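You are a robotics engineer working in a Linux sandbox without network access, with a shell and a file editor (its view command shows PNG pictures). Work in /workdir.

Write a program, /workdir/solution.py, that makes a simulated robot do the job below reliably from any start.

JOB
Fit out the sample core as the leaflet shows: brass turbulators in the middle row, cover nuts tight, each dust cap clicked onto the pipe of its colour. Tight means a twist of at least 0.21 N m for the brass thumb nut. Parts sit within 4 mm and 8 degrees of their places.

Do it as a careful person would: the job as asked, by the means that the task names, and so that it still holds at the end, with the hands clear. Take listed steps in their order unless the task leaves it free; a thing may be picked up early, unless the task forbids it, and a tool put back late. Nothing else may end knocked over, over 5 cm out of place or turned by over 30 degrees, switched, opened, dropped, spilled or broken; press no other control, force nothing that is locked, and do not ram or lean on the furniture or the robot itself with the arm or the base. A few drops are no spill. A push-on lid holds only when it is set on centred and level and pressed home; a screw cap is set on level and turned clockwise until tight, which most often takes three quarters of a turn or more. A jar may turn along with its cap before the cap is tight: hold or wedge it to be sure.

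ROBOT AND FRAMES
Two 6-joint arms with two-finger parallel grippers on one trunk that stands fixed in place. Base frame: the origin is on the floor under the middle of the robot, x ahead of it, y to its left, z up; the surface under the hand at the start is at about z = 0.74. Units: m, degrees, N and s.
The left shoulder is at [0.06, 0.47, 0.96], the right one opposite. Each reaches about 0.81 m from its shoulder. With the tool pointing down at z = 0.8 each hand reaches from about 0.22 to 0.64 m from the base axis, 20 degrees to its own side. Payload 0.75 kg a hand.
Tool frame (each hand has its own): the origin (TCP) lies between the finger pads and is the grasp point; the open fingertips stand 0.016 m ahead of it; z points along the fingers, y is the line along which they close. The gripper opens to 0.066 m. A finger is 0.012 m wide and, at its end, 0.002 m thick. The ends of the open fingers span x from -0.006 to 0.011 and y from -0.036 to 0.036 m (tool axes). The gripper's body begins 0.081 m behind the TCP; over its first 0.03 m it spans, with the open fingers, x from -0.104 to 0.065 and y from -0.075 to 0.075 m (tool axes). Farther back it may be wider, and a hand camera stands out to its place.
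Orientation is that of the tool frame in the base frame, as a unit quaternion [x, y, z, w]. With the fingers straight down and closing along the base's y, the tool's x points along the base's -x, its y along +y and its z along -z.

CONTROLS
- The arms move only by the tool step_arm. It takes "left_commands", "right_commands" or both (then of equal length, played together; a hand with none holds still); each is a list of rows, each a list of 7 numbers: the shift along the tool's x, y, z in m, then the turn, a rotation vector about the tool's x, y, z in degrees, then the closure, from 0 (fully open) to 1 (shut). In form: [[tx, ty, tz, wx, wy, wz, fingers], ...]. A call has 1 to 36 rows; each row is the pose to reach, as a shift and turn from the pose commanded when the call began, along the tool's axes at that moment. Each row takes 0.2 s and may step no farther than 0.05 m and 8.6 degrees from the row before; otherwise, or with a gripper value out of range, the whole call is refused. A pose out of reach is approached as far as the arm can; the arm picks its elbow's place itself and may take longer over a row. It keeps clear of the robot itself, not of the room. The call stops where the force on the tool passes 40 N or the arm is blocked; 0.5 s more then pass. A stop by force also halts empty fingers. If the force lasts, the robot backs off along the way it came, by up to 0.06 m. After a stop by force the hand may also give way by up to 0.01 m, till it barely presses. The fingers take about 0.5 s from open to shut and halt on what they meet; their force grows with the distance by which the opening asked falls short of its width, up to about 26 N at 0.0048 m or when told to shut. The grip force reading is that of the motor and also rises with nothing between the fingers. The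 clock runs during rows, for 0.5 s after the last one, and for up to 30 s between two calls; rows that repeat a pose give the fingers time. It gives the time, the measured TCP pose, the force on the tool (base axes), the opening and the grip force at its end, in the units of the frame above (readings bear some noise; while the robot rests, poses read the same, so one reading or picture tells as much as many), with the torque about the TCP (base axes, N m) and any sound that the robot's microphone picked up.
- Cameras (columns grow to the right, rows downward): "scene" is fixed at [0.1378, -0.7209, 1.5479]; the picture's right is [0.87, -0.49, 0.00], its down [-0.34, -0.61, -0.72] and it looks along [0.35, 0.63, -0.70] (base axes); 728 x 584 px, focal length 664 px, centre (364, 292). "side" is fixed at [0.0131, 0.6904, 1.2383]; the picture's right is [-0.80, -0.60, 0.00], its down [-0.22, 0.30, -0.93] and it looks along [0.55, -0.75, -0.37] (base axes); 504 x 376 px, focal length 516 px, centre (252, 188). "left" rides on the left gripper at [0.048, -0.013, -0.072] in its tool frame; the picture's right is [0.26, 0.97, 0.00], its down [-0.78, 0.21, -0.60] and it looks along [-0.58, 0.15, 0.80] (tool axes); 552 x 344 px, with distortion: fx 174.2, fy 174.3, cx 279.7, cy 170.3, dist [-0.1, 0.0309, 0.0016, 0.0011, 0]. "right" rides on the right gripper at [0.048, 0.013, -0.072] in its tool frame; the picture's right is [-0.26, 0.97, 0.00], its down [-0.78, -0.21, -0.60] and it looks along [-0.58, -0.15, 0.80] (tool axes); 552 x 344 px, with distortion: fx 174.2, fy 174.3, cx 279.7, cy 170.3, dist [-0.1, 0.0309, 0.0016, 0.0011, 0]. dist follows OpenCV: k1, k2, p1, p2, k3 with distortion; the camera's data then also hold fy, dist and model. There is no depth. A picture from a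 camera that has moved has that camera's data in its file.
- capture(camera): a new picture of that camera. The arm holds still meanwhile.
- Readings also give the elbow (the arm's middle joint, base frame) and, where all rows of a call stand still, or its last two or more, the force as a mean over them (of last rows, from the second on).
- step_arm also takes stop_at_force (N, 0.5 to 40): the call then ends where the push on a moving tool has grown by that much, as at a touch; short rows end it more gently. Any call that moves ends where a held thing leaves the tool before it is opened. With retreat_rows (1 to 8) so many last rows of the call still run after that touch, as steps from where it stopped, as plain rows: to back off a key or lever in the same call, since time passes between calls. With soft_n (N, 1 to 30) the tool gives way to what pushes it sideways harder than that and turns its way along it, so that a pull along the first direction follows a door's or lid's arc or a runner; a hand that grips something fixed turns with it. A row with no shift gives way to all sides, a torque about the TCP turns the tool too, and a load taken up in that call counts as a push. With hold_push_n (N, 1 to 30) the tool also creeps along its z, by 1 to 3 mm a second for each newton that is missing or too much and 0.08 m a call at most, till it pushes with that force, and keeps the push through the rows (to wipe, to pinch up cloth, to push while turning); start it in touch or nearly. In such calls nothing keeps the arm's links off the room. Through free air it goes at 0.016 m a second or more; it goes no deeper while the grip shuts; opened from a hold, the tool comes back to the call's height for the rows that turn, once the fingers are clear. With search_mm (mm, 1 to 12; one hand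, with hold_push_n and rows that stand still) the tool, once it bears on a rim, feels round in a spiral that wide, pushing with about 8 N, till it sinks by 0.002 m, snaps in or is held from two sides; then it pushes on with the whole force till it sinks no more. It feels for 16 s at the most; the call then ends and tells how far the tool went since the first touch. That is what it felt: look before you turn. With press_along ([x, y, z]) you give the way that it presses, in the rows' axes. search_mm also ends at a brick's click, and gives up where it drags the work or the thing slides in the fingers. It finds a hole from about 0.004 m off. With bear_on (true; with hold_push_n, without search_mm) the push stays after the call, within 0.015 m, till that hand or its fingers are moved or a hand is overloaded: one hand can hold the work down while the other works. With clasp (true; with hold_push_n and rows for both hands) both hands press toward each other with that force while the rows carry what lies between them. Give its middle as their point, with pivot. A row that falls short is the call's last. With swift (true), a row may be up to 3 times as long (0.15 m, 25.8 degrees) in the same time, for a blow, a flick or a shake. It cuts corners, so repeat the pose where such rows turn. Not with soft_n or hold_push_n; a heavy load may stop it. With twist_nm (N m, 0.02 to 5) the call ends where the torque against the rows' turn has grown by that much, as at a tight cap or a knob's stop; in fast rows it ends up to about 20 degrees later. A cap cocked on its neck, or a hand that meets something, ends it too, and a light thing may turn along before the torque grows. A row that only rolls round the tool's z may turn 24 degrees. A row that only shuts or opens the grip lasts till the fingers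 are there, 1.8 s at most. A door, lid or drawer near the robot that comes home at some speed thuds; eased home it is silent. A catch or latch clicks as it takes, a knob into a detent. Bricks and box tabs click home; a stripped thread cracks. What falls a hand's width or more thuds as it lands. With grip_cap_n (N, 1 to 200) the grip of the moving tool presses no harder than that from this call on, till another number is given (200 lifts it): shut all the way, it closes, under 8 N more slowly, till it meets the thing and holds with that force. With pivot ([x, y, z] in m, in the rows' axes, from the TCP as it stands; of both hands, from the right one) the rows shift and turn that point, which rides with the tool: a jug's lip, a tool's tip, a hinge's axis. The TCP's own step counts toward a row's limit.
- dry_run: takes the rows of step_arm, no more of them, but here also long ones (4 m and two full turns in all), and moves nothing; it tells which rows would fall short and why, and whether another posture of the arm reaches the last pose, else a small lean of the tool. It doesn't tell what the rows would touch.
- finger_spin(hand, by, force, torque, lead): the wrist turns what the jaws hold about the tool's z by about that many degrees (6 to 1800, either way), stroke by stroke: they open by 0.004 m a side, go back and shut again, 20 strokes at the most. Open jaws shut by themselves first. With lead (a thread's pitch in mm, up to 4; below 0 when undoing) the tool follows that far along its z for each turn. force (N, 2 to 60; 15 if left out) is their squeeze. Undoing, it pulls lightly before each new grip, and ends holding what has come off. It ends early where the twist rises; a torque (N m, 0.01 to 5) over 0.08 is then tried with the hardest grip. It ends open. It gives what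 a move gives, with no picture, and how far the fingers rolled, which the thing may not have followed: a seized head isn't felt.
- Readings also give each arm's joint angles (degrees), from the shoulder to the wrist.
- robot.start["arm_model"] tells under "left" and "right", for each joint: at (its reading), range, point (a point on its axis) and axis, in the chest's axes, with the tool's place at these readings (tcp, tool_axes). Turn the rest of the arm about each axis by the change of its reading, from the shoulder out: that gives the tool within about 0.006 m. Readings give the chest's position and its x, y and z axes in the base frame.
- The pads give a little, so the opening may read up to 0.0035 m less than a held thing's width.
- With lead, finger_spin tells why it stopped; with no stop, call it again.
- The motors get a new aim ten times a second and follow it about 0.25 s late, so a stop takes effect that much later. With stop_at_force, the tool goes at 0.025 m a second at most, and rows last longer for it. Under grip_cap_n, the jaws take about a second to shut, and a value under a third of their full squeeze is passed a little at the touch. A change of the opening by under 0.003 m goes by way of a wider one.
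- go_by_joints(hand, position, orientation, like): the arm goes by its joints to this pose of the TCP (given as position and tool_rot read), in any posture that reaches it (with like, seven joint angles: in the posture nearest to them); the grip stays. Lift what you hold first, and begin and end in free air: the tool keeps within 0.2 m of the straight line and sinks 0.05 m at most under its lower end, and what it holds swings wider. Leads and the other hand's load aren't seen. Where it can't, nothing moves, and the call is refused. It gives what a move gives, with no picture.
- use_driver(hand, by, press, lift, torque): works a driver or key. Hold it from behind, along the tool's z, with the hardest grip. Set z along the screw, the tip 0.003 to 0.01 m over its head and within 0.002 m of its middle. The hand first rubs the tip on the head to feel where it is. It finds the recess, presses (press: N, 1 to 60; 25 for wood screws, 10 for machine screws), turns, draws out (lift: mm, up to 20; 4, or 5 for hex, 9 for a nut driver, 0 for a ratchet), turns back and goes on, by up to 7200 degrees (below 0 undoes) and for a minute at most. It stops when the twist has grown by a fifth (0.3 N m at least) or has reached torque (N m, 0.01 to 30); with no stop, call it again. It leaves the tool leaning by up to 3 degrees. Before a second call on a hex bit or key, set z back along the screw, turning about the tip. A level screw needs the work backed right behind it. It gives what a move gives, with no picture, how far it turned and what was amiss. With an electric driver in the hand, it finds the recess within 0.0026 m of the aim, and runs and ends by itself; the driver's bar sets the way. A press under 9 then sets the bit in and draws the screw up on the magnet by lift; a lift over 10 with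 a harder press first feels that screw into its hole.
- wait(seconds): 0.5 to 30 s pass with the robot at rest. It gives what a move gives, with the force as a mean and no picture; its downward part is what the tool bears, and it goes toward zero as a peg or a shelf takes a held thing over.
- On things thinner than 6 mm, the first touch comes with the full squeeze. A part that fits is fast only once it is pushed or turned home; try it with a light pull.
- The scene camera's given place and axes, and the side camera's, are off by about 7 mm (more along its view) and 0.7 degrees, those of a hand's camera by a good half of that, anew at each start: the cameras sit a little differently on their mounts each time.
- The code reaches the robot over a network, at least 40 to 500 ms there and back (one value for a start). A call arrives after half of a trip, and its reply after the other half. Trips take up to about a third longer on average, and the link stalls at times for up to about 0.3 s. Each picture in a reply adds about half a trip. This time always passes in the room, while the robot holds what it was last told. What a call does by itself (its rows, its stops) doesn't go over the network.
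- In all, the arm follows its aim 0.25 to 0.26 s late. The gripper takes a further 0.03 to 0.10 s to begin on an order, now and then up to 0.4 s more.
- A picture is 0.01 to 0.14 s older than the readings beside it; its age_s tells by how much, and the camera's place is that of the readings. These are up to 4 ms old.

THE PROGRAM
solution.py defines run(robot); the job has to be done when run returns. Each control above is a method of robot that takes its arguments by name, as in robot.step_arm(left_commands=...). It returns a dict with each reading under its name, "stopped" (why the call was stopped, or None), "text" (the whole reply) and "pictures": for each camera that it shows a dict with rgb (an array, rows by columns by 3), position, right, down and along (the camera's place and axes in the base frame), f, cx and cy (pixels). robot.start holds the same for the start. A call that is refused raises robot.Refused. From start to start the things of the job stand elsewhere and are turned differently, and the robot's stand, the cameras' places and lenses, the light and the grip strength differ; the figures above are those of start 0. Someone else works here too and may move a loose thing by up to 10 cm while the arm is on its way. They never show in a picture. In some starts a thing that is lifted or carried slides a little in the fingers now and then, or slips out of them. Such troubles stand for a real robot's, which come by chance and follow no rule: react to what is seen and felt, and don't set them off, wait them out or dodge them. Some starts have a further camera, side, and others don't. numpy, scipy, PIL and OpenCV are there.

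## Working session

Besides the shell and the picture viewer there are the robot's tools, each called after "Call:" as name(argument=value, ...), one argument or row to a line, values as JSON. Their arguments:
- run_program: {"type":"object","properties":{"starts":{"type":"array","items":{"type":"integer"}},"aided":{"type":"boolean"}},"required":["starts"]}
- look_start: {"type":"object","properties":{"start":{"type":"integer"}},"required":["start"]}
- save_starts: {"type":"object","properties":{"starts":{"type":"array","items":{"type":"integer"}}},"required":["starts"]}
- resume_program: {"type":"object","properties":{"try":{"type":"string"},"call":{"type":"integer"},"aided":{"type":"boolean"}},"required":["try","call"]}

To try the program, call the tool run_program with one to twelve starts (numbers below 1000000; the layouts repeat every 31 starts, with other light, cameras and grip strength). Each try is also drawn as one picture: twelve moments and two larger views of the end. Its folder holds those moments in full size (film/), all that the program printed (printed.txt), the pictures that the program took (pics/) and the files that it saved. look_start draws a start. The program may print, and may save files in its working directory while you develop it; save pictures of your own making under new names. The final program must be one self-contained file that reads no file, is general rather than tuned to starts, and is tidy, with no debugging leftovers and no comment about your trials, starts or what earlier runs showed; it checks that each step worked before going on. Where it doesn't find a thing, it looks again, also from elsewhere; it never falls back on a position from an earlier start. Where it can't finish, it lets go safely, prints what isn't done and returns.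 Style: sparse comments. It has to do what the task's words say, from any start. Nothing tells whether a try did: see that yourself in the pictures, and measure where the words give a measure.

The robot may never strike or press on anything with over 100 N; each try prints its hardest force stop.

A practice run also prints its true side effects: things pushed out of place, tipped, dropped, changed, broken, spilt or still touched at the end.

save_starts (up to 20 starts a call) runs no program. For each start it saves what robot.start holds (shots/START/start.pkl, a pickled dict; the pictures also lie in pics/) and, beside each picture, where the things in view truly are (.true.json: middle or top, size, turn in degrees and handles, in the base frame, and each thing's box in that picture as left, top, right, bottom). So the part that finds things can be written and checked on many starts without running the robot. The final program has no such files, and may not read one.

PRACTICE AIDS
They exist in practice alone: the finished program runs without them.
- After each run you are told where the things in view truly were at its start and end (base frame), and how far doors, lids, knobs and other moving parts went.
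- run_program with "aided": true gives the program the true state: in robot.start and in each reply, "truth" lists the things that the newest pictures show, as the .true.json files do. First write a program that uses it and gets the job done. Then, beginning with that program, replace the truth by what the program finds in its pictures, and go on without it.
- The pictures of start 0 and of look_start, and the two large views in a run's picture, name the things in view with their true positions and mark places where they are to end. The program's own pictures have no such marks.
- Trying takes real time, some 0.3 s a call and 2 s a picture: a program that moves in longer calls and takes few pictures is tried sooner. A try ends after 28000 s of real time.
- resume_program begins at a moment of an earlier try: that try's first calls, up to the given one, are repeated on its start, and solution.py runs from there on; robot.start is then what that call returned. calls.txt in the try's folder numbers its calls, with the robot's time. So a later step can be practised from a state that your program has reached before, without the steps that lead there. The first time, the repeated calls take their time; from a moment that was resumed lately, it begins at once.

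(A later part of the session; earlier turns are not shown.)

```bash
cd /workdir; cat src/e_bench.py src/i_run.py; cat t77.py t78.py t69.py; cat mk.sh clean.sh sm.sh
```

```text
# ---------------------------------------------------------------- finding things

def viewpoint(point, distance, azimuth, lean, roll=0.0):
    """The tool's pose that shows a point in the clear part of the hand camera's picture."""
    R = leaning(azimuth, lean) @ rot(Z * roll)
    return frame(point - R @ (np.array([0.048, 0, -0.072]) + distance * unit(np.array([-0.17, 0, 1]))), R)


class Bench:
    """Both arms, and what their cameras have found."""

    def __init__(self, robot):
        self.robot = robot
        self.left, self.right = self.arms = [Arm(robot, "left"), Arm(robot, "right")]
        self.survey = Survey(self.arms)
        self.rack = self.busy = None
        self.lying, self.standing = [], []
        self.wanted = [THUMB_NUT, THUMB_NUT, RED_CAP, BLUE_CAP]
        self.floor = SHEET + STUD + 0.014

    @property
    def core(self):
        return self.survey.core

    def park(self, arm):
        azimuth = -arm.sign * 12 * DEG
        home = frame(arm.chain.shoulder + 0.33 * heading(azimuth) + 0.03 * Z, leaning(azimuth, 10 * DEG))
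        arm.travel(home, self.floor + 0.01)

    def call_on(self, arm):
        """Gives the bench to one arm; the other stands back."""
        for other in self.arms:
            if other is not arm and self.busy in (other, None):
                self.park(other)
        self.busy = arm

    def free_hand(self):
        """Puts back what the working hand still holds, opens it and raises it."""
        arm = self.busy
        if len(arm.load) and arm.spans(arm.width):
            with contextlib.suppress(Trouble):
                arm.travel(shifted(arm.source, 0.08 * Z), self.floor)
                arm.go(arm.source, pace=0.008)
        with contextlib.suppress(Trouble):
            arm.let_go(min(arm.width + 0.016, OPEN), 0.03)

    def persist(self, step, patience=8):
        """Does a step, and begins it anew after a mishap; a part that only got away is worth more tries."""
        while True:
            try:
                return step()
            except (Trouble, self.robot.Refused) as trouble:
                self.free_hand()
                patience -= 1 if isinstance(trouble, Slipped) else 3
                if patience <= 0:
                    raise Trouble(trouble) from trouble
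                print("Trying again:", trouble)

    def regard(self, arm, point, distance, swing=0.0, lean=30 * DEG, roll=0.0):
        """Takes a picture of a point, leaning farther where the arm is too short."""
        self.call_on(arm)
        while True:
            goal = viewpoint(point, distance, arm.bearing(point) + swing, lean, roll)
            if arm.stretch(goal) < STRETCH - 0.01:
                break
            lean, distance = min(lean + 2 * DEG, 50 * DEG), distance + 4 * MM
        arm.travel(shifted(goal, max(0.0, self.floor - arm.lowest(goal)) * Z), self.floor)
        return arm.look()

    def sight_fingers(self, arm, view):
        view.hidden, hidden = np.zeros_like(view.hidden), view.hidden
        model, T = fingers_model(arm.opening), inv(arm.mount_read)
        doubt = np.r_[3 * MM, 3 * MM, 4 * MM, [0.4 * DEG] * 3]
        fit = refine(view, model, search(view, model, T, np.diag(doubt), 1.2 * MM), 3 * doubt, prior=T)
        view.hidden = hidden
        if fit.share > 0.8:
            self.survey.add(arm, None, fit)
        return fit.share > 0.8

    def sight_core(self, arm, view, places=None, swing=0.0):
        fits = []
        for place in places or [self.core]:
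            T = inv(view.pose) @ place
            if swing:
                T = search(view, core_model, T, spread(T, sigmas(swing / 8, DEG), swing), 3 * MM)
            fits.append(refine(view, core_model, T, sigmas(0.02, 10 * DEG), (4, 2.5, 1.5) if swing else (2.5, 1.5)))
        fit = max(fits, key=lambda f: f.count)
        if fit.count < 110 or fit.share < 0.6:
            return False
        if self.core is None:
            place = view.pose @ fit.T
            self.survey.core = flat([*place[:2, 3], SHEET], yaw_of(place))
        self.survey.add(arm, view.q, fit)
        view.pose = arm.chain.forward(view.q + arm.offset)[0] @ arm.mount
        return True

    def calibrate(self, arm):
        ahead = np.array([0.56, 0.0, SHEET])
        for distance, shift, swing in ((0.28, 0, 0), (0.34, 0.12, 15), (0.34, -0.12, -15), (0.42, 0, 0)):
            centre = ahead + shift * Y if self.core is None else self.core[:3, 3]
            view = self.regard(arm, centre, distance, swing * DEG, 33 * DEG)
            self.sight_fingers(arm, view)
            places = scan(view, core_model, centre, (0.16, 0.2), np.arange(-24, 25, 4) * DEG, keep=3)
            if self.sight_core(arm, view, places, 3 * DEG):
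                break
        else:
            raise Trouble("the core is not in sight")
        seen = 0
        for n, (distance, swing, lean, roll) in enumerate((
                (0.2, 0, 38, 0), (0.21, 32, 28, 0), (0.24, 30, 42, -28), (0.33, 0, 45, 30), (0.26, -10, 15, -25),
                (0.21, -32, 28, 0), (0.22, -30, 44, 25), (0.18, 0, 30, 0))):
            view = self.regard(arm, self.core[:3, 3], distance, swing * DEG, lean * DEG, roll * DEG)
            if n % 3 == 0:
                self.sight_fingers(arm, view)
            seen += self.sight_core(arm, view, swing=(2 if n < 4 else 0.7) * DEG)
        if seen < 5:
            raise Trouble("the %s arm could not be calibrated" % arm.side)

    def fixed_blocks(self):
        core = self.core
        blocks = [block(core, HALF_SHEET, 0)]
        blocks += [block(core @ frame(stud), (0, 0), STUD, 4 * MM) for stud in STUDS]
        blocks += [block(core @ frame(pipe), (0, 0), 0, 9 * MM) for pipe in PIPES]
        blocks += [block(core, (0, PIPES[0][1]), -0.04, PIPE_RADIUS)]
        blocks += [block(core @ frame((0.16 + d) * X + 0.04 * Y), (0.06, 0.14), 1.85 * d) for d in (0.015, 0.04, 0.07)]
        return blocks + self.standing + ([] if self.rack is None else [block(self.rack, HALF_RACK, 0)])

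    def all_blocks(self, but=None):
        return self.fixed_blocks() + [part.block() for part in self.lying if part is not but]

    def remember(self, part):
        self.lying = [other for other in self.lying
                      if norm(other.p - part.p) > 0.018 and (other.kind is not part.kind or part.kind is THUMB_NUT)] + [part]

    def spot_rounds(self, view, centre, half):
        """Notes the nuts and caps that a picture shows on the table, beside those that are known there."""
        for kind in dict.fromkeys(self.wanted):
            for spot in spots(view, kind.hue, np.r_[centre[:2], TABLE + 8 * MM], half):
                if gaps(spot[None] + 0.03 * Z, self.all_blocks(), False)[0] > 5 * MM and kind.colours(view, spot):
                    part = Loose(kind, spot).sight(view, lambda way: (18, 0, 14)[way.turns])
                    if part:
                        self.remember(part)

    def find_rounds(self):
        """Looks over the table until all the nuts and caps that are still wanted are known."""
        for arm, x, y in ((self.right, -0.15, -0.06), (self.right, -0.1, -0.24), (self.left, -0.15, 0.08),
                          (self.right, -0.26, -0.2), (self.left, -0.26, 0), (self.right, 0.02, -0.2),
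                          (self.left, 0, 0.18), (self.right, -0.1, -0.4), (self.left, -0.2, 0.25)):
            known = [part.kind for part in self.lying]
            if all(known.count(kind) >= self.wanted.count(kind) for kind in self.wanted):
                break
            centre = np.r_[put(self.core, [x, y, 0])[:2], TABLE]
            self.spot_rounds(self.regard(arm, centre, 0.27, lean=14 * DEG), centre, (0.22, 0.26))

    def find_round(self, kind):
        self.find_rounds()
        parts = [part for part in self.lying if part.kind is kind]
        if not parts:
            raise Trouble("no %s is in sight" % kind.name)
        return parts

    def examine(self, part, unchanged=False):
        """Makes sure how a part lies, by a close and unobstructed look at one of its ends."""
        def drawback(eye, azimuth):
            veiled = part.veiled(put(flat(part.p, azimuth), eye), self.all_blocks(part))
            return 6 * np.sin(azimuth - part.yaw) ** 2 * (part.turns == 1) + 50 * veiled

        options = [(*arm.face(part.p, pose, self.all_blocks(), lambda _: OPEN,
                              functools.partial(drawback, (pose @ arm.mount)[:3, 3])), arm, pose) for arm in self.arms
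                   for lean in np.array([30, 15, 45]) * DEG for pose in [viewpoint(0 * Z, 0.15, 0, lean)]]
        cost, azimuth, arm, pose = min(options, key=lambda option: option[0] + (option[2] is not self.busy))
        if cost > 30:
            return part
        self.call_on(arm)
        arm.travel(flat(part.p, azimuth) @ pose, self.floor)
        return self.confirm(part, arm.look(), unchanged)

    def confirm(self, part, view, unchanged):
        """Notes how a picture shows a known part."""
        self.lying.remove(part)
        for obstacle in self.all_blocks():
            if part.veiled(view.pose[:3, 3], [obstacle]):
                view.hide(put(inv(view.pose), filled(corners(obstacle))), 2)
        seen = part.sight(view, lambda way: 8 * way.lies_like(part))
        if seen:
            self.remember(seen)
        if not seen or unchanged and not seen.lies_like(part):
            raise Slipped("the %s is not as it was seen" % part.kind.name)
        return seen

    def free_places(self, blocks):
        """The roomiest places on the table that both arms reach."""
        places = np.array([(x, y, TABLE) for x in np.arange(0.29, 0.48, 0.02) for y in np.arange(-0.16, 0.17, 0.02)])
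        far = [max(norm((place - arm.chain.shoulder)[:2]) for arm in self.arms) for place in places]
        merit = np.minimum(gaps(places, blocks, False), 0.08) - 0.5 * np.maximum(far, 0.57)
        for _ in range(4):
            place = places[merit.argmax()]
            merit[np.linalg.norm(places - place, axis=1) < 0.06] = -np.inf
            yield place

    def pipe_for(self, kind):
        """The pipe that belongs to a cap, by the coloured band on either pipe."""
        for swing in np.array([0, 25, -25]) * DEG:
            for arm, (pipe, other) in ((self.left, PIPES), (self.right, PIPES[::-1]))[::1 if self.busy is self.left else -1]:
                p = put(self.core, pipe - BAND * Z)
                view = self.regard(arm, p, 0.2, swing * arm.sign, 35 * DEG)
                facing = p + PIPE_RADIUS * unit((view.pose[:3, 3] - p) * (X + Y))
                band = tone(view, facing + np.linspace(-3 * MM, 3 * MM, 7)[:, None] * Z)
                if band is not None and abs(band[RED] - band[BLUE]) > 0.6:
                    return pipe if (band[RED] > band[BLUE]) == (kind is RED_CAP) else other
        raise Trouble("the pipes' colours are not in sight")

    def find_rack(self):
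        arm, guess = self.left, np.array([0.49, 0.24, SHEET])
        for shift, distance in ((0, 0.26), (0.07 * Y, 0.3), (-0.07 * X, 0.3), (0.07 * X, 0.34)):
            view = self.regard(arm, guess + shift, distance, 10 * DEG, 28 * DEG)
            places = scan(view, rack_model, guess, (0.17, 0.18), np.arange(-56, 57, 4) * DEG, keep=3)
            fits = [refine(view, rack_model, inv(view.pose) @ T, sigmas(4 * MM, 2 * DEG) * (1, 1, 0.3, 0.1, 0.1, 1))
                    for T in places]
            fit = max(fits, key=lambda f: f.count)
            if fit.count > 130 and fit.share > 0.6:
                self.rack = levelled(view.pose @ fit.T)
                view = self.face_rack()
                if view:
                    return view
        raise Trouble("the rack is not in sight")

    def face_rack(self):
        """Looks at the tabs' faces, and makes sure of the rack's place."""
        swing = np.clip(yaw_of(self.rack) - self.left.bearing(self.rack[:3, 3]), -35 * DEG, 35 * DEG)
        view = self.regard(self.left, self.rack[:3, 3], 0.21, swing, 38 * DEG)
        fit = refine(view, rack_model, inv(view.pose) @ self.rack, sigmas(2 * MM, DEG) * (1, 1, 1, 0.1, 0.1, 1))
        if fit.count > 160 and fit.share > 0.62:
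            self.rack = levelled(view.pose @ fit.T)
            return view


# ---------------------------------------------------------------- the job

def run(robot):
    bench = Bench(robot)

    def calibrate():
        for arm in bench.arms[::-1]:
            bench.persist(lambda: bench.calibrate(arm))

    stages = [
        [("finding the core", calibrate)],
        [("turbulators", lambda: Turbulators(bench).fit())],
        [("gasket", lambda: bench.persist(Gasket(bench).fit))],
        [("cover", lambda: bench.persist(Cover(bench).fit))],
        [(side + " thumb nut", lambda stud=stud: bench.persist(Nut(bench, THUMB_NUT, stud + STUD * Z).fit))
         for side, stud in zip(("right", "left"), STUDS[::-1])],
        [(kind.name, lambda kind=kind: bench.persist(Cap(bench, kind).fit)) for kind in (RED_CAP, BLUE_CAP)]]
    undone = []
    for stage in stages:
        if undone:
            undone += [name for name, _ in stage]
            continue
        for name, step in stage:
            try:
                step()
            except (Trouble, robot.Refused) as trouble:
                print("%s: %s" % (name, trouble))
                undone.append(name)
    with contextlib.suppress(Trouble, robot.Refused):
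        bench.park(bench.busy)
    print("Not done: " + ", ".join(undone) if undone else "The core is fitted out.")
from t69 import *
L,V=runviews('040_start29');B=furnish(29);B.survey.core=L['core'];B.rack=shifted(B.rack,np.array([.006,0,0]))
B.standing=B.standing[:1];top=B.core@frame((GASKET+COVER)*Z);B.standing+=[block(top,HALF_COVER,0),block(top,(0,0),NOZZLE,NOZZLE_RADIUS)]
B.standing.append(block(frame(put(B.core,PIPES[0])),(0,0),5*MM,CAP_RADIUS));B.standing+=[block(frame(put(B.core,s+STUD*Z)),(0,0),7*MM,NUT_RADIUS) for s in STUDS]
for a in B.arms:a.mount=L['arms'][a.side]['mount']
part=Loose(BLUE_CAP,np.array([.5023,.1203,0]));B.lying=[part];bl=B.all_blocks(part);print(B.core[:3,3],B.rack[:3,3],yaw_of(B.rack)/DEG)
F=Fitting(B,BLUE_CAP,PIPES[1]);F.depth=9*MM
print(F.plan_move(part)[0])
for a in B.arms:
  print(a.side);P,room=hand_cloud(round(F.wide,3),a.sign)
  print('    ',' '.join('%3d'%(az/DEG+.5) for az in AZIMUTHS))
  for lean in np.arange(-45,70,6)*DEG:
    print('%4.0f'%(lean/DEG),' '.join('%3s'%('%.0f'%(10*(gaps(put(T,P),bl)/room).min()) if max(a.strain(T),a.strain(shifted(T,.06*Z)))<25 else '.') for az in AZIMUTHS for T in [F.grip_on(part,az,lean)]))
from t69 import *
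def full(B):
    B.standing+=[block(frame(put(B.core,s+STUD*Z)),(0,0),7*MM,NUT_RADIUS) for s in STUDS]+[block(frame(put(B.core,PIPES[0])),(0,0),5*MM,CAP_RADIUS)]
def can(B,F,part,fine):
    bl=B.all_blocks(part)
    for lean in sorted(np.arange(-36,64,4.5 if fine else 9)*DEG,key=lambda l:abs(l-.2)):
        for az in np.arange(0,360,5 if fine else 10)*DEG:
            T=F.grip_on(part,az,lean)
            if any(a.effort(T,F.wide,bl)<np.inf for a in B.arms):return True
    return False
for s in map(int,sys.argv[1:]):
    B=furnish(s);B.lying=[];full(B);F=Fitting(B,BLUE_CAP,PIPES[1]);S=B.standing;print(s,B.core[:2,3],B.rack[:2,3])
    for x in np.arange(.08,-.161,-.015):
        row=''
        for y in np.arange(.24,-.24,-.015):
            p=put(B.core,[x,y,0]);part=Loose(BLUE_CAP,p);B.standing=S
            if gaps(p[None],B.fixed_blocks(),False)[0]<12*MM:row+='#';continue
            F.depth=9*MM;F.wide=.0364
            if can(B,F,part,0):row+='.';continue
            F.depth=5.5*MM;F.wide=.0304
            if can(B,F,part,1):row+='s';continue
            B.standing=S[:1]
            row+='e' if can(B,F,part,1) else 'X'
        print(row,flush=True)
from mock import *
def furnish(s):
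    B=mock(s)
    for t in B.tr:
        k={'brass thumb nut':THUMB_NUT,'red dust cap':RED_CAP,'blue dust cap':BLUE_CAP}.get(t['name'])
        if k:B.lying.append(Loose(k,np.array(t['centre'])))
        if 'gasket' in t['name'] and 'rest' not in t['name']:B.standing.append(block(flat(t['centre'],t['yaw']*DEG),(.069,.057),-MM))
    top=B.core@frame((GASKET+COVER)*Z);B.standing+=[block(top,HALF_COVER,0),block(top,(0,0),NOZZLE,NOZZLE_RADIUS)]
    return B
if __name__=='__main__':
  rng=np.random.default_rng(1)
  for s in range(int(sys.argv[1]),31,2):
    B=furnish(s)
    for i in rng.permutation(len(B.lying)):
        old=B.lying[i];p=old.p+rng.normal(size=3)*.02;part=B.lying[i]=Loose(old.kind,p,rng.uniform(0,TURN),rng.choice([1,1,2]))
        F=Nut(B,THUMB_NUT,STUDS[0]) if old.kind is THUMB_NUT else Fitting(B,old.kind,PIPES[0]);F.depth=10.5*MM if old.kind is THUMB_NUT else 9*MM
        o='%d %s (%.0f %.0f) t%d room %.0f'%(s,old.kind.name[:3],*(p[:2]*1e3),part.turns,1e3*gaps(p[None],B.all_blocks(part),False)[0]);t0=time.time()
        for k in range(5):
            pl=F.plan_move(part)
            if pl[0]==np.inf:o+=' FAIL';break
            B.lying[i]=part=pl[3][0];o+=' | %.1f %s %.0f>%.0f t%d'%(pl[0],pl[1].side[0],pl[2][2]/DEG,pl[3][2]/DEG,part.turns)
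            if not part.turns:break
        B.lying[i]=old
        print(o,'%.1fs'%(time.time()-t0),flush=True)
#!/bin/bash
cd /workdir; cat src/[a-y]_*.py harness.py "$@" > solution.py; python -c "import ast;ast.parse(open('solution.py').read())"
#!/bin/bash
cd /workdir; cat src/[a-y]_*.py | grep -v "self\.dbg(" > solution.py; python -c "import ast;ast.parse(open('solution.py').read())"
#!/bin/bash
# summary of a run: troubles, picks, finishing times, weak signs
for d in "$@"; do echo "== $d"; f=runs/$d/log.txt
grep -E "TROUBLE|PICK|PUT|DONE (Gasket|Cover|Nut|Cap)|Traceback|Error|heard" $f | grep -v "NOTE" | sed -E 's/ +/ /g' | cut -c1-130
echo "blade min $(grep BLADE $f | grep -oE ' 0\.[0-9]{2} op' | sort | head -2 | tr -d '\n') n=$(grep -c BLADE $f) moves=$(grep -c 'MOVE' $f) tabs $(grep TAB $f | awk '{print $NF}' | sort | head -3 | tr '\n' ' ') inhand=$(grep -c INHAND $f) first=$(grep -c 'NOTE first' $f) slip=$(grep -c 'NOTE slip' $f)"
done
```

```bash
cd /workdir; cat src/c_parts.py; cat harness.py x12.py x20.py
```

```text
# ---------------------------------------------------------------- the parts' shapes

TABLE = 0.74
SHEET = TABLE + 0.072
HALF_SHEET = (0.062, 0.100)
BACK_ROW = [np.array([0.032, 0.038 * k, 0]) for k in (-1.5, -0.5, 0.5, 1.5)]
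MIDDLE_ROW = [np.array([0.0, 0.038 * k, 0]) for k in (-1, 0, 1)]
FRONT_ROW = [hole * (-1, 1, 1) for hole in BACK_ROW]
TUBES = BACK_ROW + MIDDLE_ROW + FRONT_ROW
TUBE_RADIUS = 10.4 * MM


def core_model(eye):
    e = Edges()
    for n, hole in enumerate(TUBES):
        e.circle(hole, TUBE_RADIUS, LIGHT, -0.6, 20, tag=n)
    e.slab(eye, HALF_SHEET, -3 * MM, 0, WARM, 0.2, tag=-1)
    return e


SLOTS = [np.array([0.046 * i, 0.040 * j, 0]) for i in (-1.5, -0.5, 0.5, 1.5) for j in (-1, 0, 1)]
HALF_RACK = (0.092, 0.070)
HALF_TAB, TAB, BLADE = 14 * MM, 14 * MM, 66 * MM
STUDS = [0.085 * Y, -0.085 * Y]
STUD = 36 * MM
PIPES = [np.array([0, 0.135, 0.003]), np.array([0, -0.135, 0.003])]
PIPE_RADIUS, BAND = 8 * MM, 25 * MM


def rack_model(eye):
    e = Edges()
    for n, slot in enumerate(SLOTS):
        e.circle(slot, 10.5 * MM, LIGHT, -0.4, 16, tag=n)
    for out, along, d, w in ((X, Y, *HALF_RACK), (-X, Y, *HALF_RACK), (Y, X, *HALF_RACK[::-1]), (-Y, X, *HALF_RACK[::-1])):
        if eye @ out < d:
            e.line(d * out - (w - 4 * MM) * along, d * out + (w - 4 * MM) * along, out, WARM, 0.25, tag=-1)
    return e


def blade_model(eye):
    """A turbulator's blade, half a turn of twist below the tab's foot."""
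    e = Edges()
    u = np.linspace(0.22, 0.95, 36)
    turn = 185 * DEG * u * u * (3 - 2 * u)
    for side in (-1, 1):
        out = side * np.column_stack([np.cos(turn), np.sin(turn), 0 * u])
        P = out * np.interp(u, (0.82, 1), (9.1 * MM, 4 * MM))[:, None] + (1.5 * MM - BLADE * u[:, None]) * Z
        tangent, sight = unit(np.gradient(P, axis=0)), unit(P - eye)
        e.add(P, tangent, unit(np.cross(tangent, sight)), ANY, 0.25)
    return e


def tab_model(eye):
    e = Edges()
    across = unit(np.cross(X, TAB * Z - eye))
    for side in (-1, 1):
        top = TAB * Z + side * 0.9 * MM * across
        e.line(top - 13 * MM * X, top + 13 * MM * X, side * across, ANY, 0.25, 1.5 * MM)
        end = side * HALF_TAB * X
        e.line(end + MM * Z, end + (TAB - MM) * Z, unit(np.cross(Z, end - eye)), ANY, 0.25, 1.5 * MM)
    return e


GASKET, HALF_WINDOW, STAND = 2 * MM, (0.050, 0.0737), 16 * MM
COVER, HALF_COVER = 25 * MM, (0.060, 0.100)
NOZZLE, NOZZLE_RADIUS = 24 * MM, 22 * MM
NUT, KNURL, NUT_RADIUS = 15 * MM, 10.5 * MM, 13.8 * MM
CAP, CAP_RADIUS = 17 * MM, 11.2 * MM


def gasket_model(eye):
    e = Edges()
    e.slab(eye, HALF_SHEET, -GASKET, 0, GREEN, 0.25, 4 * MM)
    e.slab(eye, HALF_WINDOW, -GASKET, 0, GREEN, 0.25, 4 * MM, window=True)
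    for stud in STUDS:
        e.circle(stud - GASKET / 2 * Z, 4.2 * MM, GREEN, -0.25, 12, tag=1)
    return e


def cover_model(eye, hue=WARM):
    e = Edges()
    e.slab(eye, HALF_COVER, -COVER, 0, hue, 0.2, 4 * MM)
    for out, along, d, w in ((X, Y, *HALF_COVER), (Y, X, *HALF_COVER[::-1])):
        if abs(eye @ out) > d + 0.02:
            out = out * np.sign(eye @ out)
            e.line(d * out - (w - 2 * MM) * along, d * out + (w - 2 * MM) * along, out, LIGHT, 0.2, 4 * MM, tag=2)
    corners = np.array([(i * HALF_COVER[0], j * HALF_COVER[1], 0) for i in (-1, 1) for j in (-1, 1)])
    sideways = unit(np.cross(Z, corners - eye)) @ eye
    for n, side in ((sideways.argmax(), 1), (sideways.argmin(), -1)) if norm(eye[:2]) > 0.12 else ():
        e.line(corners[n] - 2 * MM * Z, corners[n] - (COVER - 2 * MM) * Z, side * unit(np.cross(Z, corners[n] - eye)),
               hue, 0.2, 2 * MM, tag=3)
    for stud in STUDS:
        e.circle(stud, 4.9 * MM, LIGHT, -0.5, 14, tag=1)
    if eye[2] > NOZZLE + 0.02:
        e.circle(NOZZLE * Z, 19 * MM, LIGHT, -0.4, 30, tag=4)
    e.circle(0 * Z, NOZZLE_RADIUS, LIGHT, -0.2, 30, eye, tag=5)
    return e


def covered_model(eye):
    """The seated cover, and the pipe at its nearer end."""
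    e = cover_model(eye, ANY)
    for pipe in PIPES:
        if eye @ unit(pipe * Y) > 0.09:
            e.circle(pipe - (GASKET + COVER) * Z, PIPE_RADIUS, ANY, 0.25, 40, tag=6)
    return e


def ring(radius, n=18):
    return radius * np.array([heading(a) for a in (np.arange(n) + 0.5) * TURN / n])


def drum_outline(eye, radius, low, high):
    """Points on the outline of a cylinder about z, and their tangents."""
    out = ring(1.0, int(TURN * radius / (2.2 * MM)))
    lines = [np.column_stack([radius * out + z * Z, np.cross(Z, out)])[(out @ eye > radius) != (end * (eye[2] - z) > 0)]
             for z, end in ((low, -1), (high, 1))]
    if norm(eye[:2]) > max(radius, 0.15 * norm(eye)):
        for side in (-1, 1):
            flank = radius * rot(Z * side * np.arccos(radius / norm(eye[:2]))) @ unit(eye * (X + Y))
            lines += [np.r_[flank + z * Z, Z] for z in np.arange(low + MM, high - 0.5 * MM, 2.1 * MM)]
    return np.hsplit(np.vstack(lines), 2)


class Round:
    """The shape and colour of a nut or a cap; its frame is in its top face."""

    def __init__(self, name, hue, drums, bores):
        self.name, self.hue, self.drums, self.bores = name, hue, drums, bores
        self.radius, self.wall, self.height = drums[0][0], -drums[0][1], -drums[-1][1]
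        self.rims = np.vstack([ring(radius) + z * Z for radius, *ends in drums for z in ends])

    def inside(self, P):
        return np.any([(np.hypot(P[..., 0], P[..., 1]) < radius) & (P[..., 2] > low) & (P[..., 2] < high)
                       for radius, low, high in self.drums], 0)

    def model(self, eye):
        e = Edges()
        for radius, low, high in self.drums:
            P, tangent = drum_outline(eye, radius, low, high)
            sight = unit(P - eye)
            out = unit(np.cross(tangent, sight))
            out *= np.sign(np.sum(out * (P - (low + high) / 2 * Z), 1))[:, None]
            clear = ~self.inside(P + 0.5 * MM * out + np.linspace(-0.03, 0.03, 61)[:, None, None] * sight).any(0)
            e.add(P[clear], tangent[clear], out[clear], self.hue, 0.4)
        for radius, z, end in self.bores:
            if end * (eye[2] - z) > 0.25 * norm(eye):
                e.circle(z * Z, radius, LIGHT, -0.4, 16, tag=1)
        return e

    def colours(self, view, p):
        """Whether a picture shows its colour at a point."""
        own, around = tone(view, p + ring(6.5 * MM)), tone(view, p + ring(26 * MM))
        if own is None or around is None:
            return False
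        red, blue, yellow = (own - around)[[RED, BLUE, YELLOW]]
        return self.hue == (RED if red > 0.6 else BLUE if blue > 0.42 else YELLOW if yellow > 0.18 and red > 0.08 else None)


THUMB_NUT = Round("thumb nut", YELLOW, [(NUT_RADIUS, -KNURL, 0), (9.6 * MM, -NUT, -KNURL)],
                  [(4.45 * MM, 0, 1), (4.7 * MM, -NUT, -1)])
RED_CAP, BLUE_CAP = (Round(name, hue, [(CAP_RADIUS, -CAP, 0)], [(8.3 * MM, 0.8 * MM - CAP, -1)])
                     for name, hue in (("red cap", RED), ("blue cap", BLUE)))


class Loose:
    """A nut or a cap on the table, tipped toward a heading by so many quarter turns."""

    def __init__(self, kind, p, yaw=0.0, turns=0):
        self.kind, self.yaw, self.turns = kind, yaw, turns
        self.p = np.r_[p[:2], TABLE + (kind.height - kind.wall / 2, kind.radius, kind.wall / 2)[turns]]
        self.tip = rot(turns * TURN / 4 * Y)
        self.T = flat(self.p, yaw) @ frame(R=self.tip) @ frame(kind.wall / 2 * Z)

    def block(self):
        kind = self.kind
        if self.turns == 1:
            return block(flat(self.p, self.yaw), (kind.height / 2, kind.radius), kind.radius, MM)
        return block(flat([*self.p[:2], TABLE]), (0, 0), kind.height, kind.radius)

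    def veiled(self, eye, blocks):
        """How much of it the obstacles hide from an eye."""
        P = self.p + ring(self.kind.radius, 10)
        lines = P + np.linspace(0, 1, 20)[:, None, None] * (eye - P)
        return np.mean(gaps(lines.reshape(-1, 3), blocks).reshape(20, -1).min(0) < 2 * MM)

    def fitted(self, view):
        """Where a picture shows it if it lies this way, and the fit."""
        doubt = (np.array([[3 * MM, 3 * MM, 1.4 * MM], [1e-3, 1e-3, 0.35 if self.turns == 1 else 1e-3]]) @ abs(self.tip)).ravel()
        T = search(view, self.kind.model, inv(view.pose) @ self.T, np.diag(0.7 * doubt), 1.6 * MM, 80, 4)
        fit = refine(view, self.kind.model, T, doubt, (3, 2, 1.5))
        T = view.pose @ fit.T
        return Loose(self.kind, put(T, -self.kind.wall / 2 * Z), np.arctan2(-T[0, 1], T[1, 1]), self.turns), fit

    def sight(self, view, lead):
        """How the part lies in a picture, each way being given a lead for its likelihood; None if it is not there."""
        guesses = ([Loose(self.kind, self.p, self.yaw, turns) for turns in (0, 2)]
                   + [Loose(self.kind, self.p, self.yaw + n * TURN / 8, 1) for n in range(8)])
        part, fit = max((guess.fitted(view) for guess in guesses),
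                        key=lambda seen: 2 * seen[1].count - seen[1].shown.sum() + lead(seen[0]))
        return part if fit.count >= 20 and fit.share > 0.62 and self.kind.colours(view, part.p) else None

    def lies_like(self, other):
        return self.turns == other.turns and abs(wrap(self.yaw - other.yaw)) < 20 * DEG


PAD, PINCH = np.array([2.5 * MM, 0, 10 * MM]), np.array([2 * MM, 0, 14 * MM])


def finger_points(opening, side, points):
    """Points on a finger, given in mm as (x, outward from the pad, z), in the tool's frame."""
    return (np.array(points) * MM + opening / 2 * Y) * (1, side, 1)


def fingers_model(opening):
    def model(eye):
        e = Edges()
        for side in (-1, 1):
            for ends, out, step in (([(4.1, 0.15, 15.5), (-0.2, 0.05, 15.3)], Z - side * Y, 0.8 * MM),
                                    ([(-2.6, 0.3, 12.6), (-21.9, 5.7, -40.2)], -X - side * Y, 4 * MM),
                                    ([(8.55, 3.55, 12.3), (13.1, 12.9, -9.8)], X + side * Y + Z, 2 * MM)):
                e.line(*finger_points(opening, side, ends), out, LIGHT, -0.5, step)
        return e
    return model


FINGER_HULLS = [[(-2, 0, 15.5), (6, 0, 15.5), (8, 3, 15), (-2, 3, 15), (15.5, 17.5, -20), (17, 3, -20),
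                 (-26, 6, -50), (-27, 8, -58), (17, 3, -50)],
                [(15.5, 18, -22), (16, 4, -22), (18, 26, -33), (18, 5, -31), (22.5, 32, -43), (23, 6, -42),
                 (24, 33, -53), (20, 8, -68), (20, 33, -68), (-25, 8, -68), (-25, 33, -68)]]


def filled(points):
    """The points, and more along every line between two of them."""
    t = np.linspace(0, 1, 6)[:, None, None, None]
    return (points[:, None] * t + points[None] * (1 - t)).reshape(-1, 3)


@functools.cache
def hand_cloud(opening, sign):
    """Points on the hand's surface in the tool's frame, each with the room it is to be given."""
    def rim(z, x0, x1, y0, y1):
        return [(x, y, z) for x in (x0, (x0 + x1) / 2, x1) for y in np.linspace(y0, y1, 2 + int((y1 - y0) / 9))]

    zs = np.r_[15.4:-20:-3.0, -22:-80:-6.0]
    knots = (-80, -53, -43, -20, 12, 15.4)
    sections = zip(zs, *(np.interp(zs, knots, v) for v in ((-25, -26, -23, -15, -3, -2), (22, 24, 23, 17, 8.6, 6),
                                                           (0, 0, 0, 0, 0, 0), (33, 33, 32, 20, 4.5, 3))))
    finger = [point for section in sections for point in rim(*section)]
    rest = (rim(-81, -24, 24, -75, 75) + rim(-105, -24, 24, -75, 75)
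            + rim(-81, -104, -60, -25, 25) + rim(-111, -104, -60, -25, 25)
            + rim(-130, -40, 40, -40, 40) + rim(-165, -40, 40, -40, 40)
            + [(x, y - 14 * sign, z) for depth, reach in ((-70, 58), (-82, 66), (-94, 62))
               for x, y, z in rim(depth, 32, reach, -13, 13)])
    P = np.vstack([finger_points(opening, side, finger) for side in (-1, 1)] + [np.array(rest) * MM])
    return P, np.interp(P[:, 2], (-0.07, 0.012), (11 * MM, 3.5 * MM))


def block(T, half, top, radius=0.0):
    """An obstacle that stands on the table: a box with rounded sides, up to a height above its frame."""
    return [T[0, 3], T[1, 3], yaw_of(T), half[0], half[1], radius, T[2, 3] + top]


def corners(obstacle):
    x, y, yaw, hx, hy, radius, top = obstacle
    return put(flat([x, y, 0], yaw), np.vstack([ring(radius, 8) + (i * hx, j * hy, z)
                                                for i in (-1, 1) for j in (-1, 1) for z in (TABLE, top)]))


def gaps(P, blocks, table=True):
    """How far each point is from the nearest obstacle, or from the table."""
    x, y, yaw, hx, hy, radius, top = np.array(blocks).T
    dx, dy = P[:, :1] - x, P[:, 1:2] - y
    u = np.abs(dx * np.cos(yaw) + dy * np.sin(yaw)) - hx
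    v = np.abs(dy * np.cos(yaw) - dx * np.sin(yaw)) - hy
    side = np.hypot(np.maximum(u, 0), np.maximum(v, 0)) + np.minimum(np.maximum(u, v), 0) - radius
    over = P[:, 2:] - top
    gap = np.hypot(np.maximum(side, 0), np.maximum(over, 0)) + np.minimum(np.maximum(side, over), 0)
    return np.minimum(gap.min(1), P[:, 2] - TABLE) if table else side.min(1)


# ---- development harness
import pickle as _pk, time as _tm, traceback as _tb
np.set_printoptions(precision=2, suppress=True, linewidth=220)
_F = open('log.txt', 'w'); _LOG = []; _MV = []; _N = [0]
def PR(*a): print('[%d]' % _N[0], *a, file=_F, flush=True)
class _Rb:
    def __init__(s, r): s.r = r; s.start = r.start; s.Refused = r.Refused; s.truth = r.start.get('truth')
    def __getattr__(s, k):
        f = getattr(s.r, k)
        def call(**kw):
            r = f(**kw); _N[0] += 1
            if r.get('truth'): s.truth = r['truth']
            if k != 'capture':
                ex = [l for l in r['text'].split('\n') if l and not l.startswith(('time_s', 'left_', 'right_', 'chest', 'left joints', 'right joints', 'truth', 'stops so far'))]
                if ex or r['stopped']: PR('   >>', k, r['stopped'], str(ex)[:500])
            return r
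        return call
_look = Arm.look
def _l(s, *a, **k):
    v = _look(s, *a, **k)
    _LOG.append(dict(n=_N[0], side=s.side, rgb=v.rgb, read=v.read, pose=v.pose, q=v.q, tool=s.tool, mount=s.mount, opening=s.opening, f=v.f, c=v.c, dist=v.dist, truth=getattr(s.robot, 'truth', None)))
    return v
Arm.look = _l
def _rec(s, q0, what, o=''):
    r = s.reply
    _MV.append(dict(n=_N[0], side=s.side, q0=q0, q=s.q, aim=s.aim, way=s.way.copy(), F=s.force, M=r[s.side + '_moment'], rows=what, op=s.opening, t=r['time_s']))
    PR('  mv', s.side[0], what, s.tool[:3, 3] * 1e3, 'q', np.round(s.q / DEG), 'lag', (s.aim - s.q) / DEG, 'F', s.force, 'M', r[s.side + '_moment'], 'op %.1f %.1f' % (s.opening * 1e3, r[s.side + '_gripper_force']), 't', r['time_s'], o or '')
_send, _swing = Arm.send, Arm.swing_to
def _s(s, aims, closure=None, **o):
    q0 = s.q; r = _send(s, aims, closure, **o); _rec(s, q0, len(aims), o); return r
def _sw(s, aim):
    q0 = s.q; r = _swing(s, aim); _rec(s, q0, 0); return r
Arm.send, Arm.swing_to = _s, _sw
_BENCH = []
_binit = Bench.__init__
def _bi(s, *a): _binit(s, *a); _BENCH.append(s)
Bench.__init__ = _bi
def _wrap(body):
    def run(robot):
        try: body(_Rb(robot))
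        except Exception: PR(_tb.format_exc()); print(_tb.format_exc().strip().split("\n")[-1])
        b = _BENCH[-1]
        for e in _LOG: e.pop('rgb')
        _pk.dump(dict(pics=_LOG, moves=_MV, core=b.core, arms={a.side: dict(offset=a.offset, mount=a.mount) for a in b.arms}), open('log.pkl', 'wb'))
    return run
def TR(rb,name='nut'):
    return [(np.round(np.array(t['centre'])*1e3).astype(int).tolist(),t['yaw'],t['tilt']) for t in (rb.truth or []) if name in t['name']]
_ih=Plate.in_hand
def ih(s):
    held=s.held;h=_ih(s);a=s.arm;_LOG[-1].update(held=h,name=s.name)
    W=inv(s.bench.core)@a.tool@h
    PR('INHAND',s.name,untwist(inv(held)@h)/sigmas(MM,DEG),_FT[-1].count,'%.2f'%_FT[-1].share,'holes',(put(W,s.holes)-STUDS-(STUD-s.hollow)*Z).ravel()*1e3,'op %.1f'%(a.opening*1e3));return h
Plate.in_hand=ih
_FT=[];_refine=refine
def refine(*a,**k):
    f=_refine(*a,**k);_FT.append(f);return f
_pl=Plate.plan
def pl(s):
    g=_pl(s);PR('PLAN',s.name,untwist(s.T)/sigmas(MM,DEG),g[:3,3]*1e3,'lean %.0f az %.0f'%(np.degrees(np.arccos(-g[2,2])),np.degrees(np.arctan2(-g[0,1],g[1,1]))),'draw',s.drawn_in(s.T@g));return g
Plate.plan=pl
_appears=appears
def appears(v,m,T,*a):
    r=_appears(v,m,T,*a);PR('APPEARS',None if r is None else untwist(inv(T)@r)/sigmas(MM,DEG),_FT[-1].count,'%.2f'%_FT[-1].share);_LOG[-1].update(app=(getattr(m,'__name__',''),_FT[-1].T));return r
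_fp=Fitting.pick
def fp(s,arm,p,az,lean):
    PR('PICK',s.kind.name,arm.side,p.p*1e3,'t%d yaw %.0f lean %.0f az %.0f'%(p.turns,p.yaw/DEG,lean/DEG,az/DEG));_fp(s,arm,p,az,lean)
Fitting.pick=fp
_fh=Fitting.hover
def fh(s,g):
    h=s.held;v=_fh(s,g);_LOG[-1].update(held=s.held,name=s.kind.name);PR('HOVER',g[:3,3]*1e3,untwist(inv(h)@s.held)/sigmas(MM,DEG),[(f.count,round(f.share,2)) for f in _FT[-2:]]);return v
Fitting.hover=fh
_pd=Fitting.put_down
def pd(s,p,az,lean):
    PR('PUT',p.p*1e3,'t%d yaw %.0f lean %.0f az %.0f'%(p.turns,wrap(p.yaw)/DEG,lean/DEG,az/DEG));_pd(s,p,az,lean)
Fitting.put_down=pd
_sg=Loose.sight
def sg(s,v,lead):
    r=_sg(s,v,lead);_LOG[-1].setdefault('sights',[]).append((s.kind.name,s.p,s.yaw,s.turns))
    PR('SIGHT',s.kind.name,s.p[:2]*1e3,'d %.2f'%norm(v.pose[:3,3]-s.p),np.array([2*f.count-f.shown.sum() for f in _FT[-10:]]),r and 't%d yaw %.0f %s'%(r.turns,r.yaw/DEG,(r.p-s.p)[:2]*1e3),[t for t in TR(_BENCH[-1].robot,s.kind.name.split()[-1]) if norm(np.array(t[0][:2])-s.p[:2]*1e3)<30]);return r
Loose.sight=sg
_fhd=Bench.free_hand
def fhd(s):
    import sys;PR('TROUBLE',repr(sys.exc_info()[1]));_fhd(s)
Bench.free_hand=fhd
_fa=Fitting.approach
def fa(s,az):
    _fa(s,az);s.dbg('docked')
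Fitting.approach=fa
def fn(s,w):
    a=s.arm;r=a.reply
    if w=='gripped':return
    if a.robot.truth is not None and (not w.startswith('stroke') or (s.turned or 0)>2000*DEG):a.look()
    if w.startswith('stroke') and s.turned<2000*DEG and 'True' not in w:return
    PR('NOTE',w,(put(a.tool@s.held,-s.kind.height*Z)-s.top)*1e3,'op %.1f'%(a.opening*1e3),'Fo',np.round(a.force),'M',r[a.side+'_moment'],'lag',(a.aim-a.q)[3:]/DEG,[t for t in TR(a.robot,s.kind.name.split()[-1]) if t[0][2]>790 and abs(t[0][1]-s.top[1]*1e3)<40])
Fitting.dbg=fn
def TY(rb,p):
    return [(np.round(np.array(t['centre'])*1e3).astype(int).tolist(),t['yaw'],t['tilt']) for t in (rb.truth or []) if 'turb' in t['name'] and norm(np.array(t['centre'][:2])-p[:2])<.02]
def ODD(rb):
    return [(t['name'][:11],np.round(np.array(t['centre'])*1e3).astype(int).tolist(),t['yaw'],t['tilt']) for t in (rb.truth or []) if t['tilt']>3]
_mv=Turbulators.carry
def mv(s,arm,a,b,*plan):
    H=s.slots+s.tubes;PR('MOVE',arm.side,H.index(a),H.index(b)-12,a.metal,np.array(plan)/DEG,'skew %.0f'%(wrap(plan[1]-a.yaw,np.pi)/DEG));_mv(s,arm,a,b,*plan)
Turbulators.carry=mv
_tih=Turbulators.in_hand
def tih(s,arm,held,d):
    h=_tih(s,arm,held,d);PR('BLADE',None if h is None else (put(inv(held)@h,-BLADE*Z)+BLADE*Z)*1e3,'%.2f'%_CL[-1],'op %.1f'%(arm.opening*1e3),ODD(arm.robot));_LOG[-1].update(held=held);return h
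Turbulators.in_hand=tih
_CL=[];_match=match
def match(*a):
    r=_match(*a);_CL.append(r[1]);return r
_st=Turbulators.shows_tab
def st(s,v,hole,around=12):
    n=len(_CL);r=_st(s,v,hole,around);PR('TAB',(s.slots+s.tubes).index(hole)-12,r,'%.2f'%max(_CL[n:]));return r
Turbulators.shows_tab=st
_ps=Bench.persist
def ps(s,step,*a):
    r=_ps(s,step,*a)
    if getattr(step,'__name__','')=='fit':PR('DONE',type(step.__self__).__name__,'t',s.busy.reply['time_s'],ODD(s.robot))
    return r
Bench.persist=ps
_print=print
def print(*a,**k):
    _print(*a,**k)
    if not k:PR('PRINT',*a)
run=_wrap(run)
```

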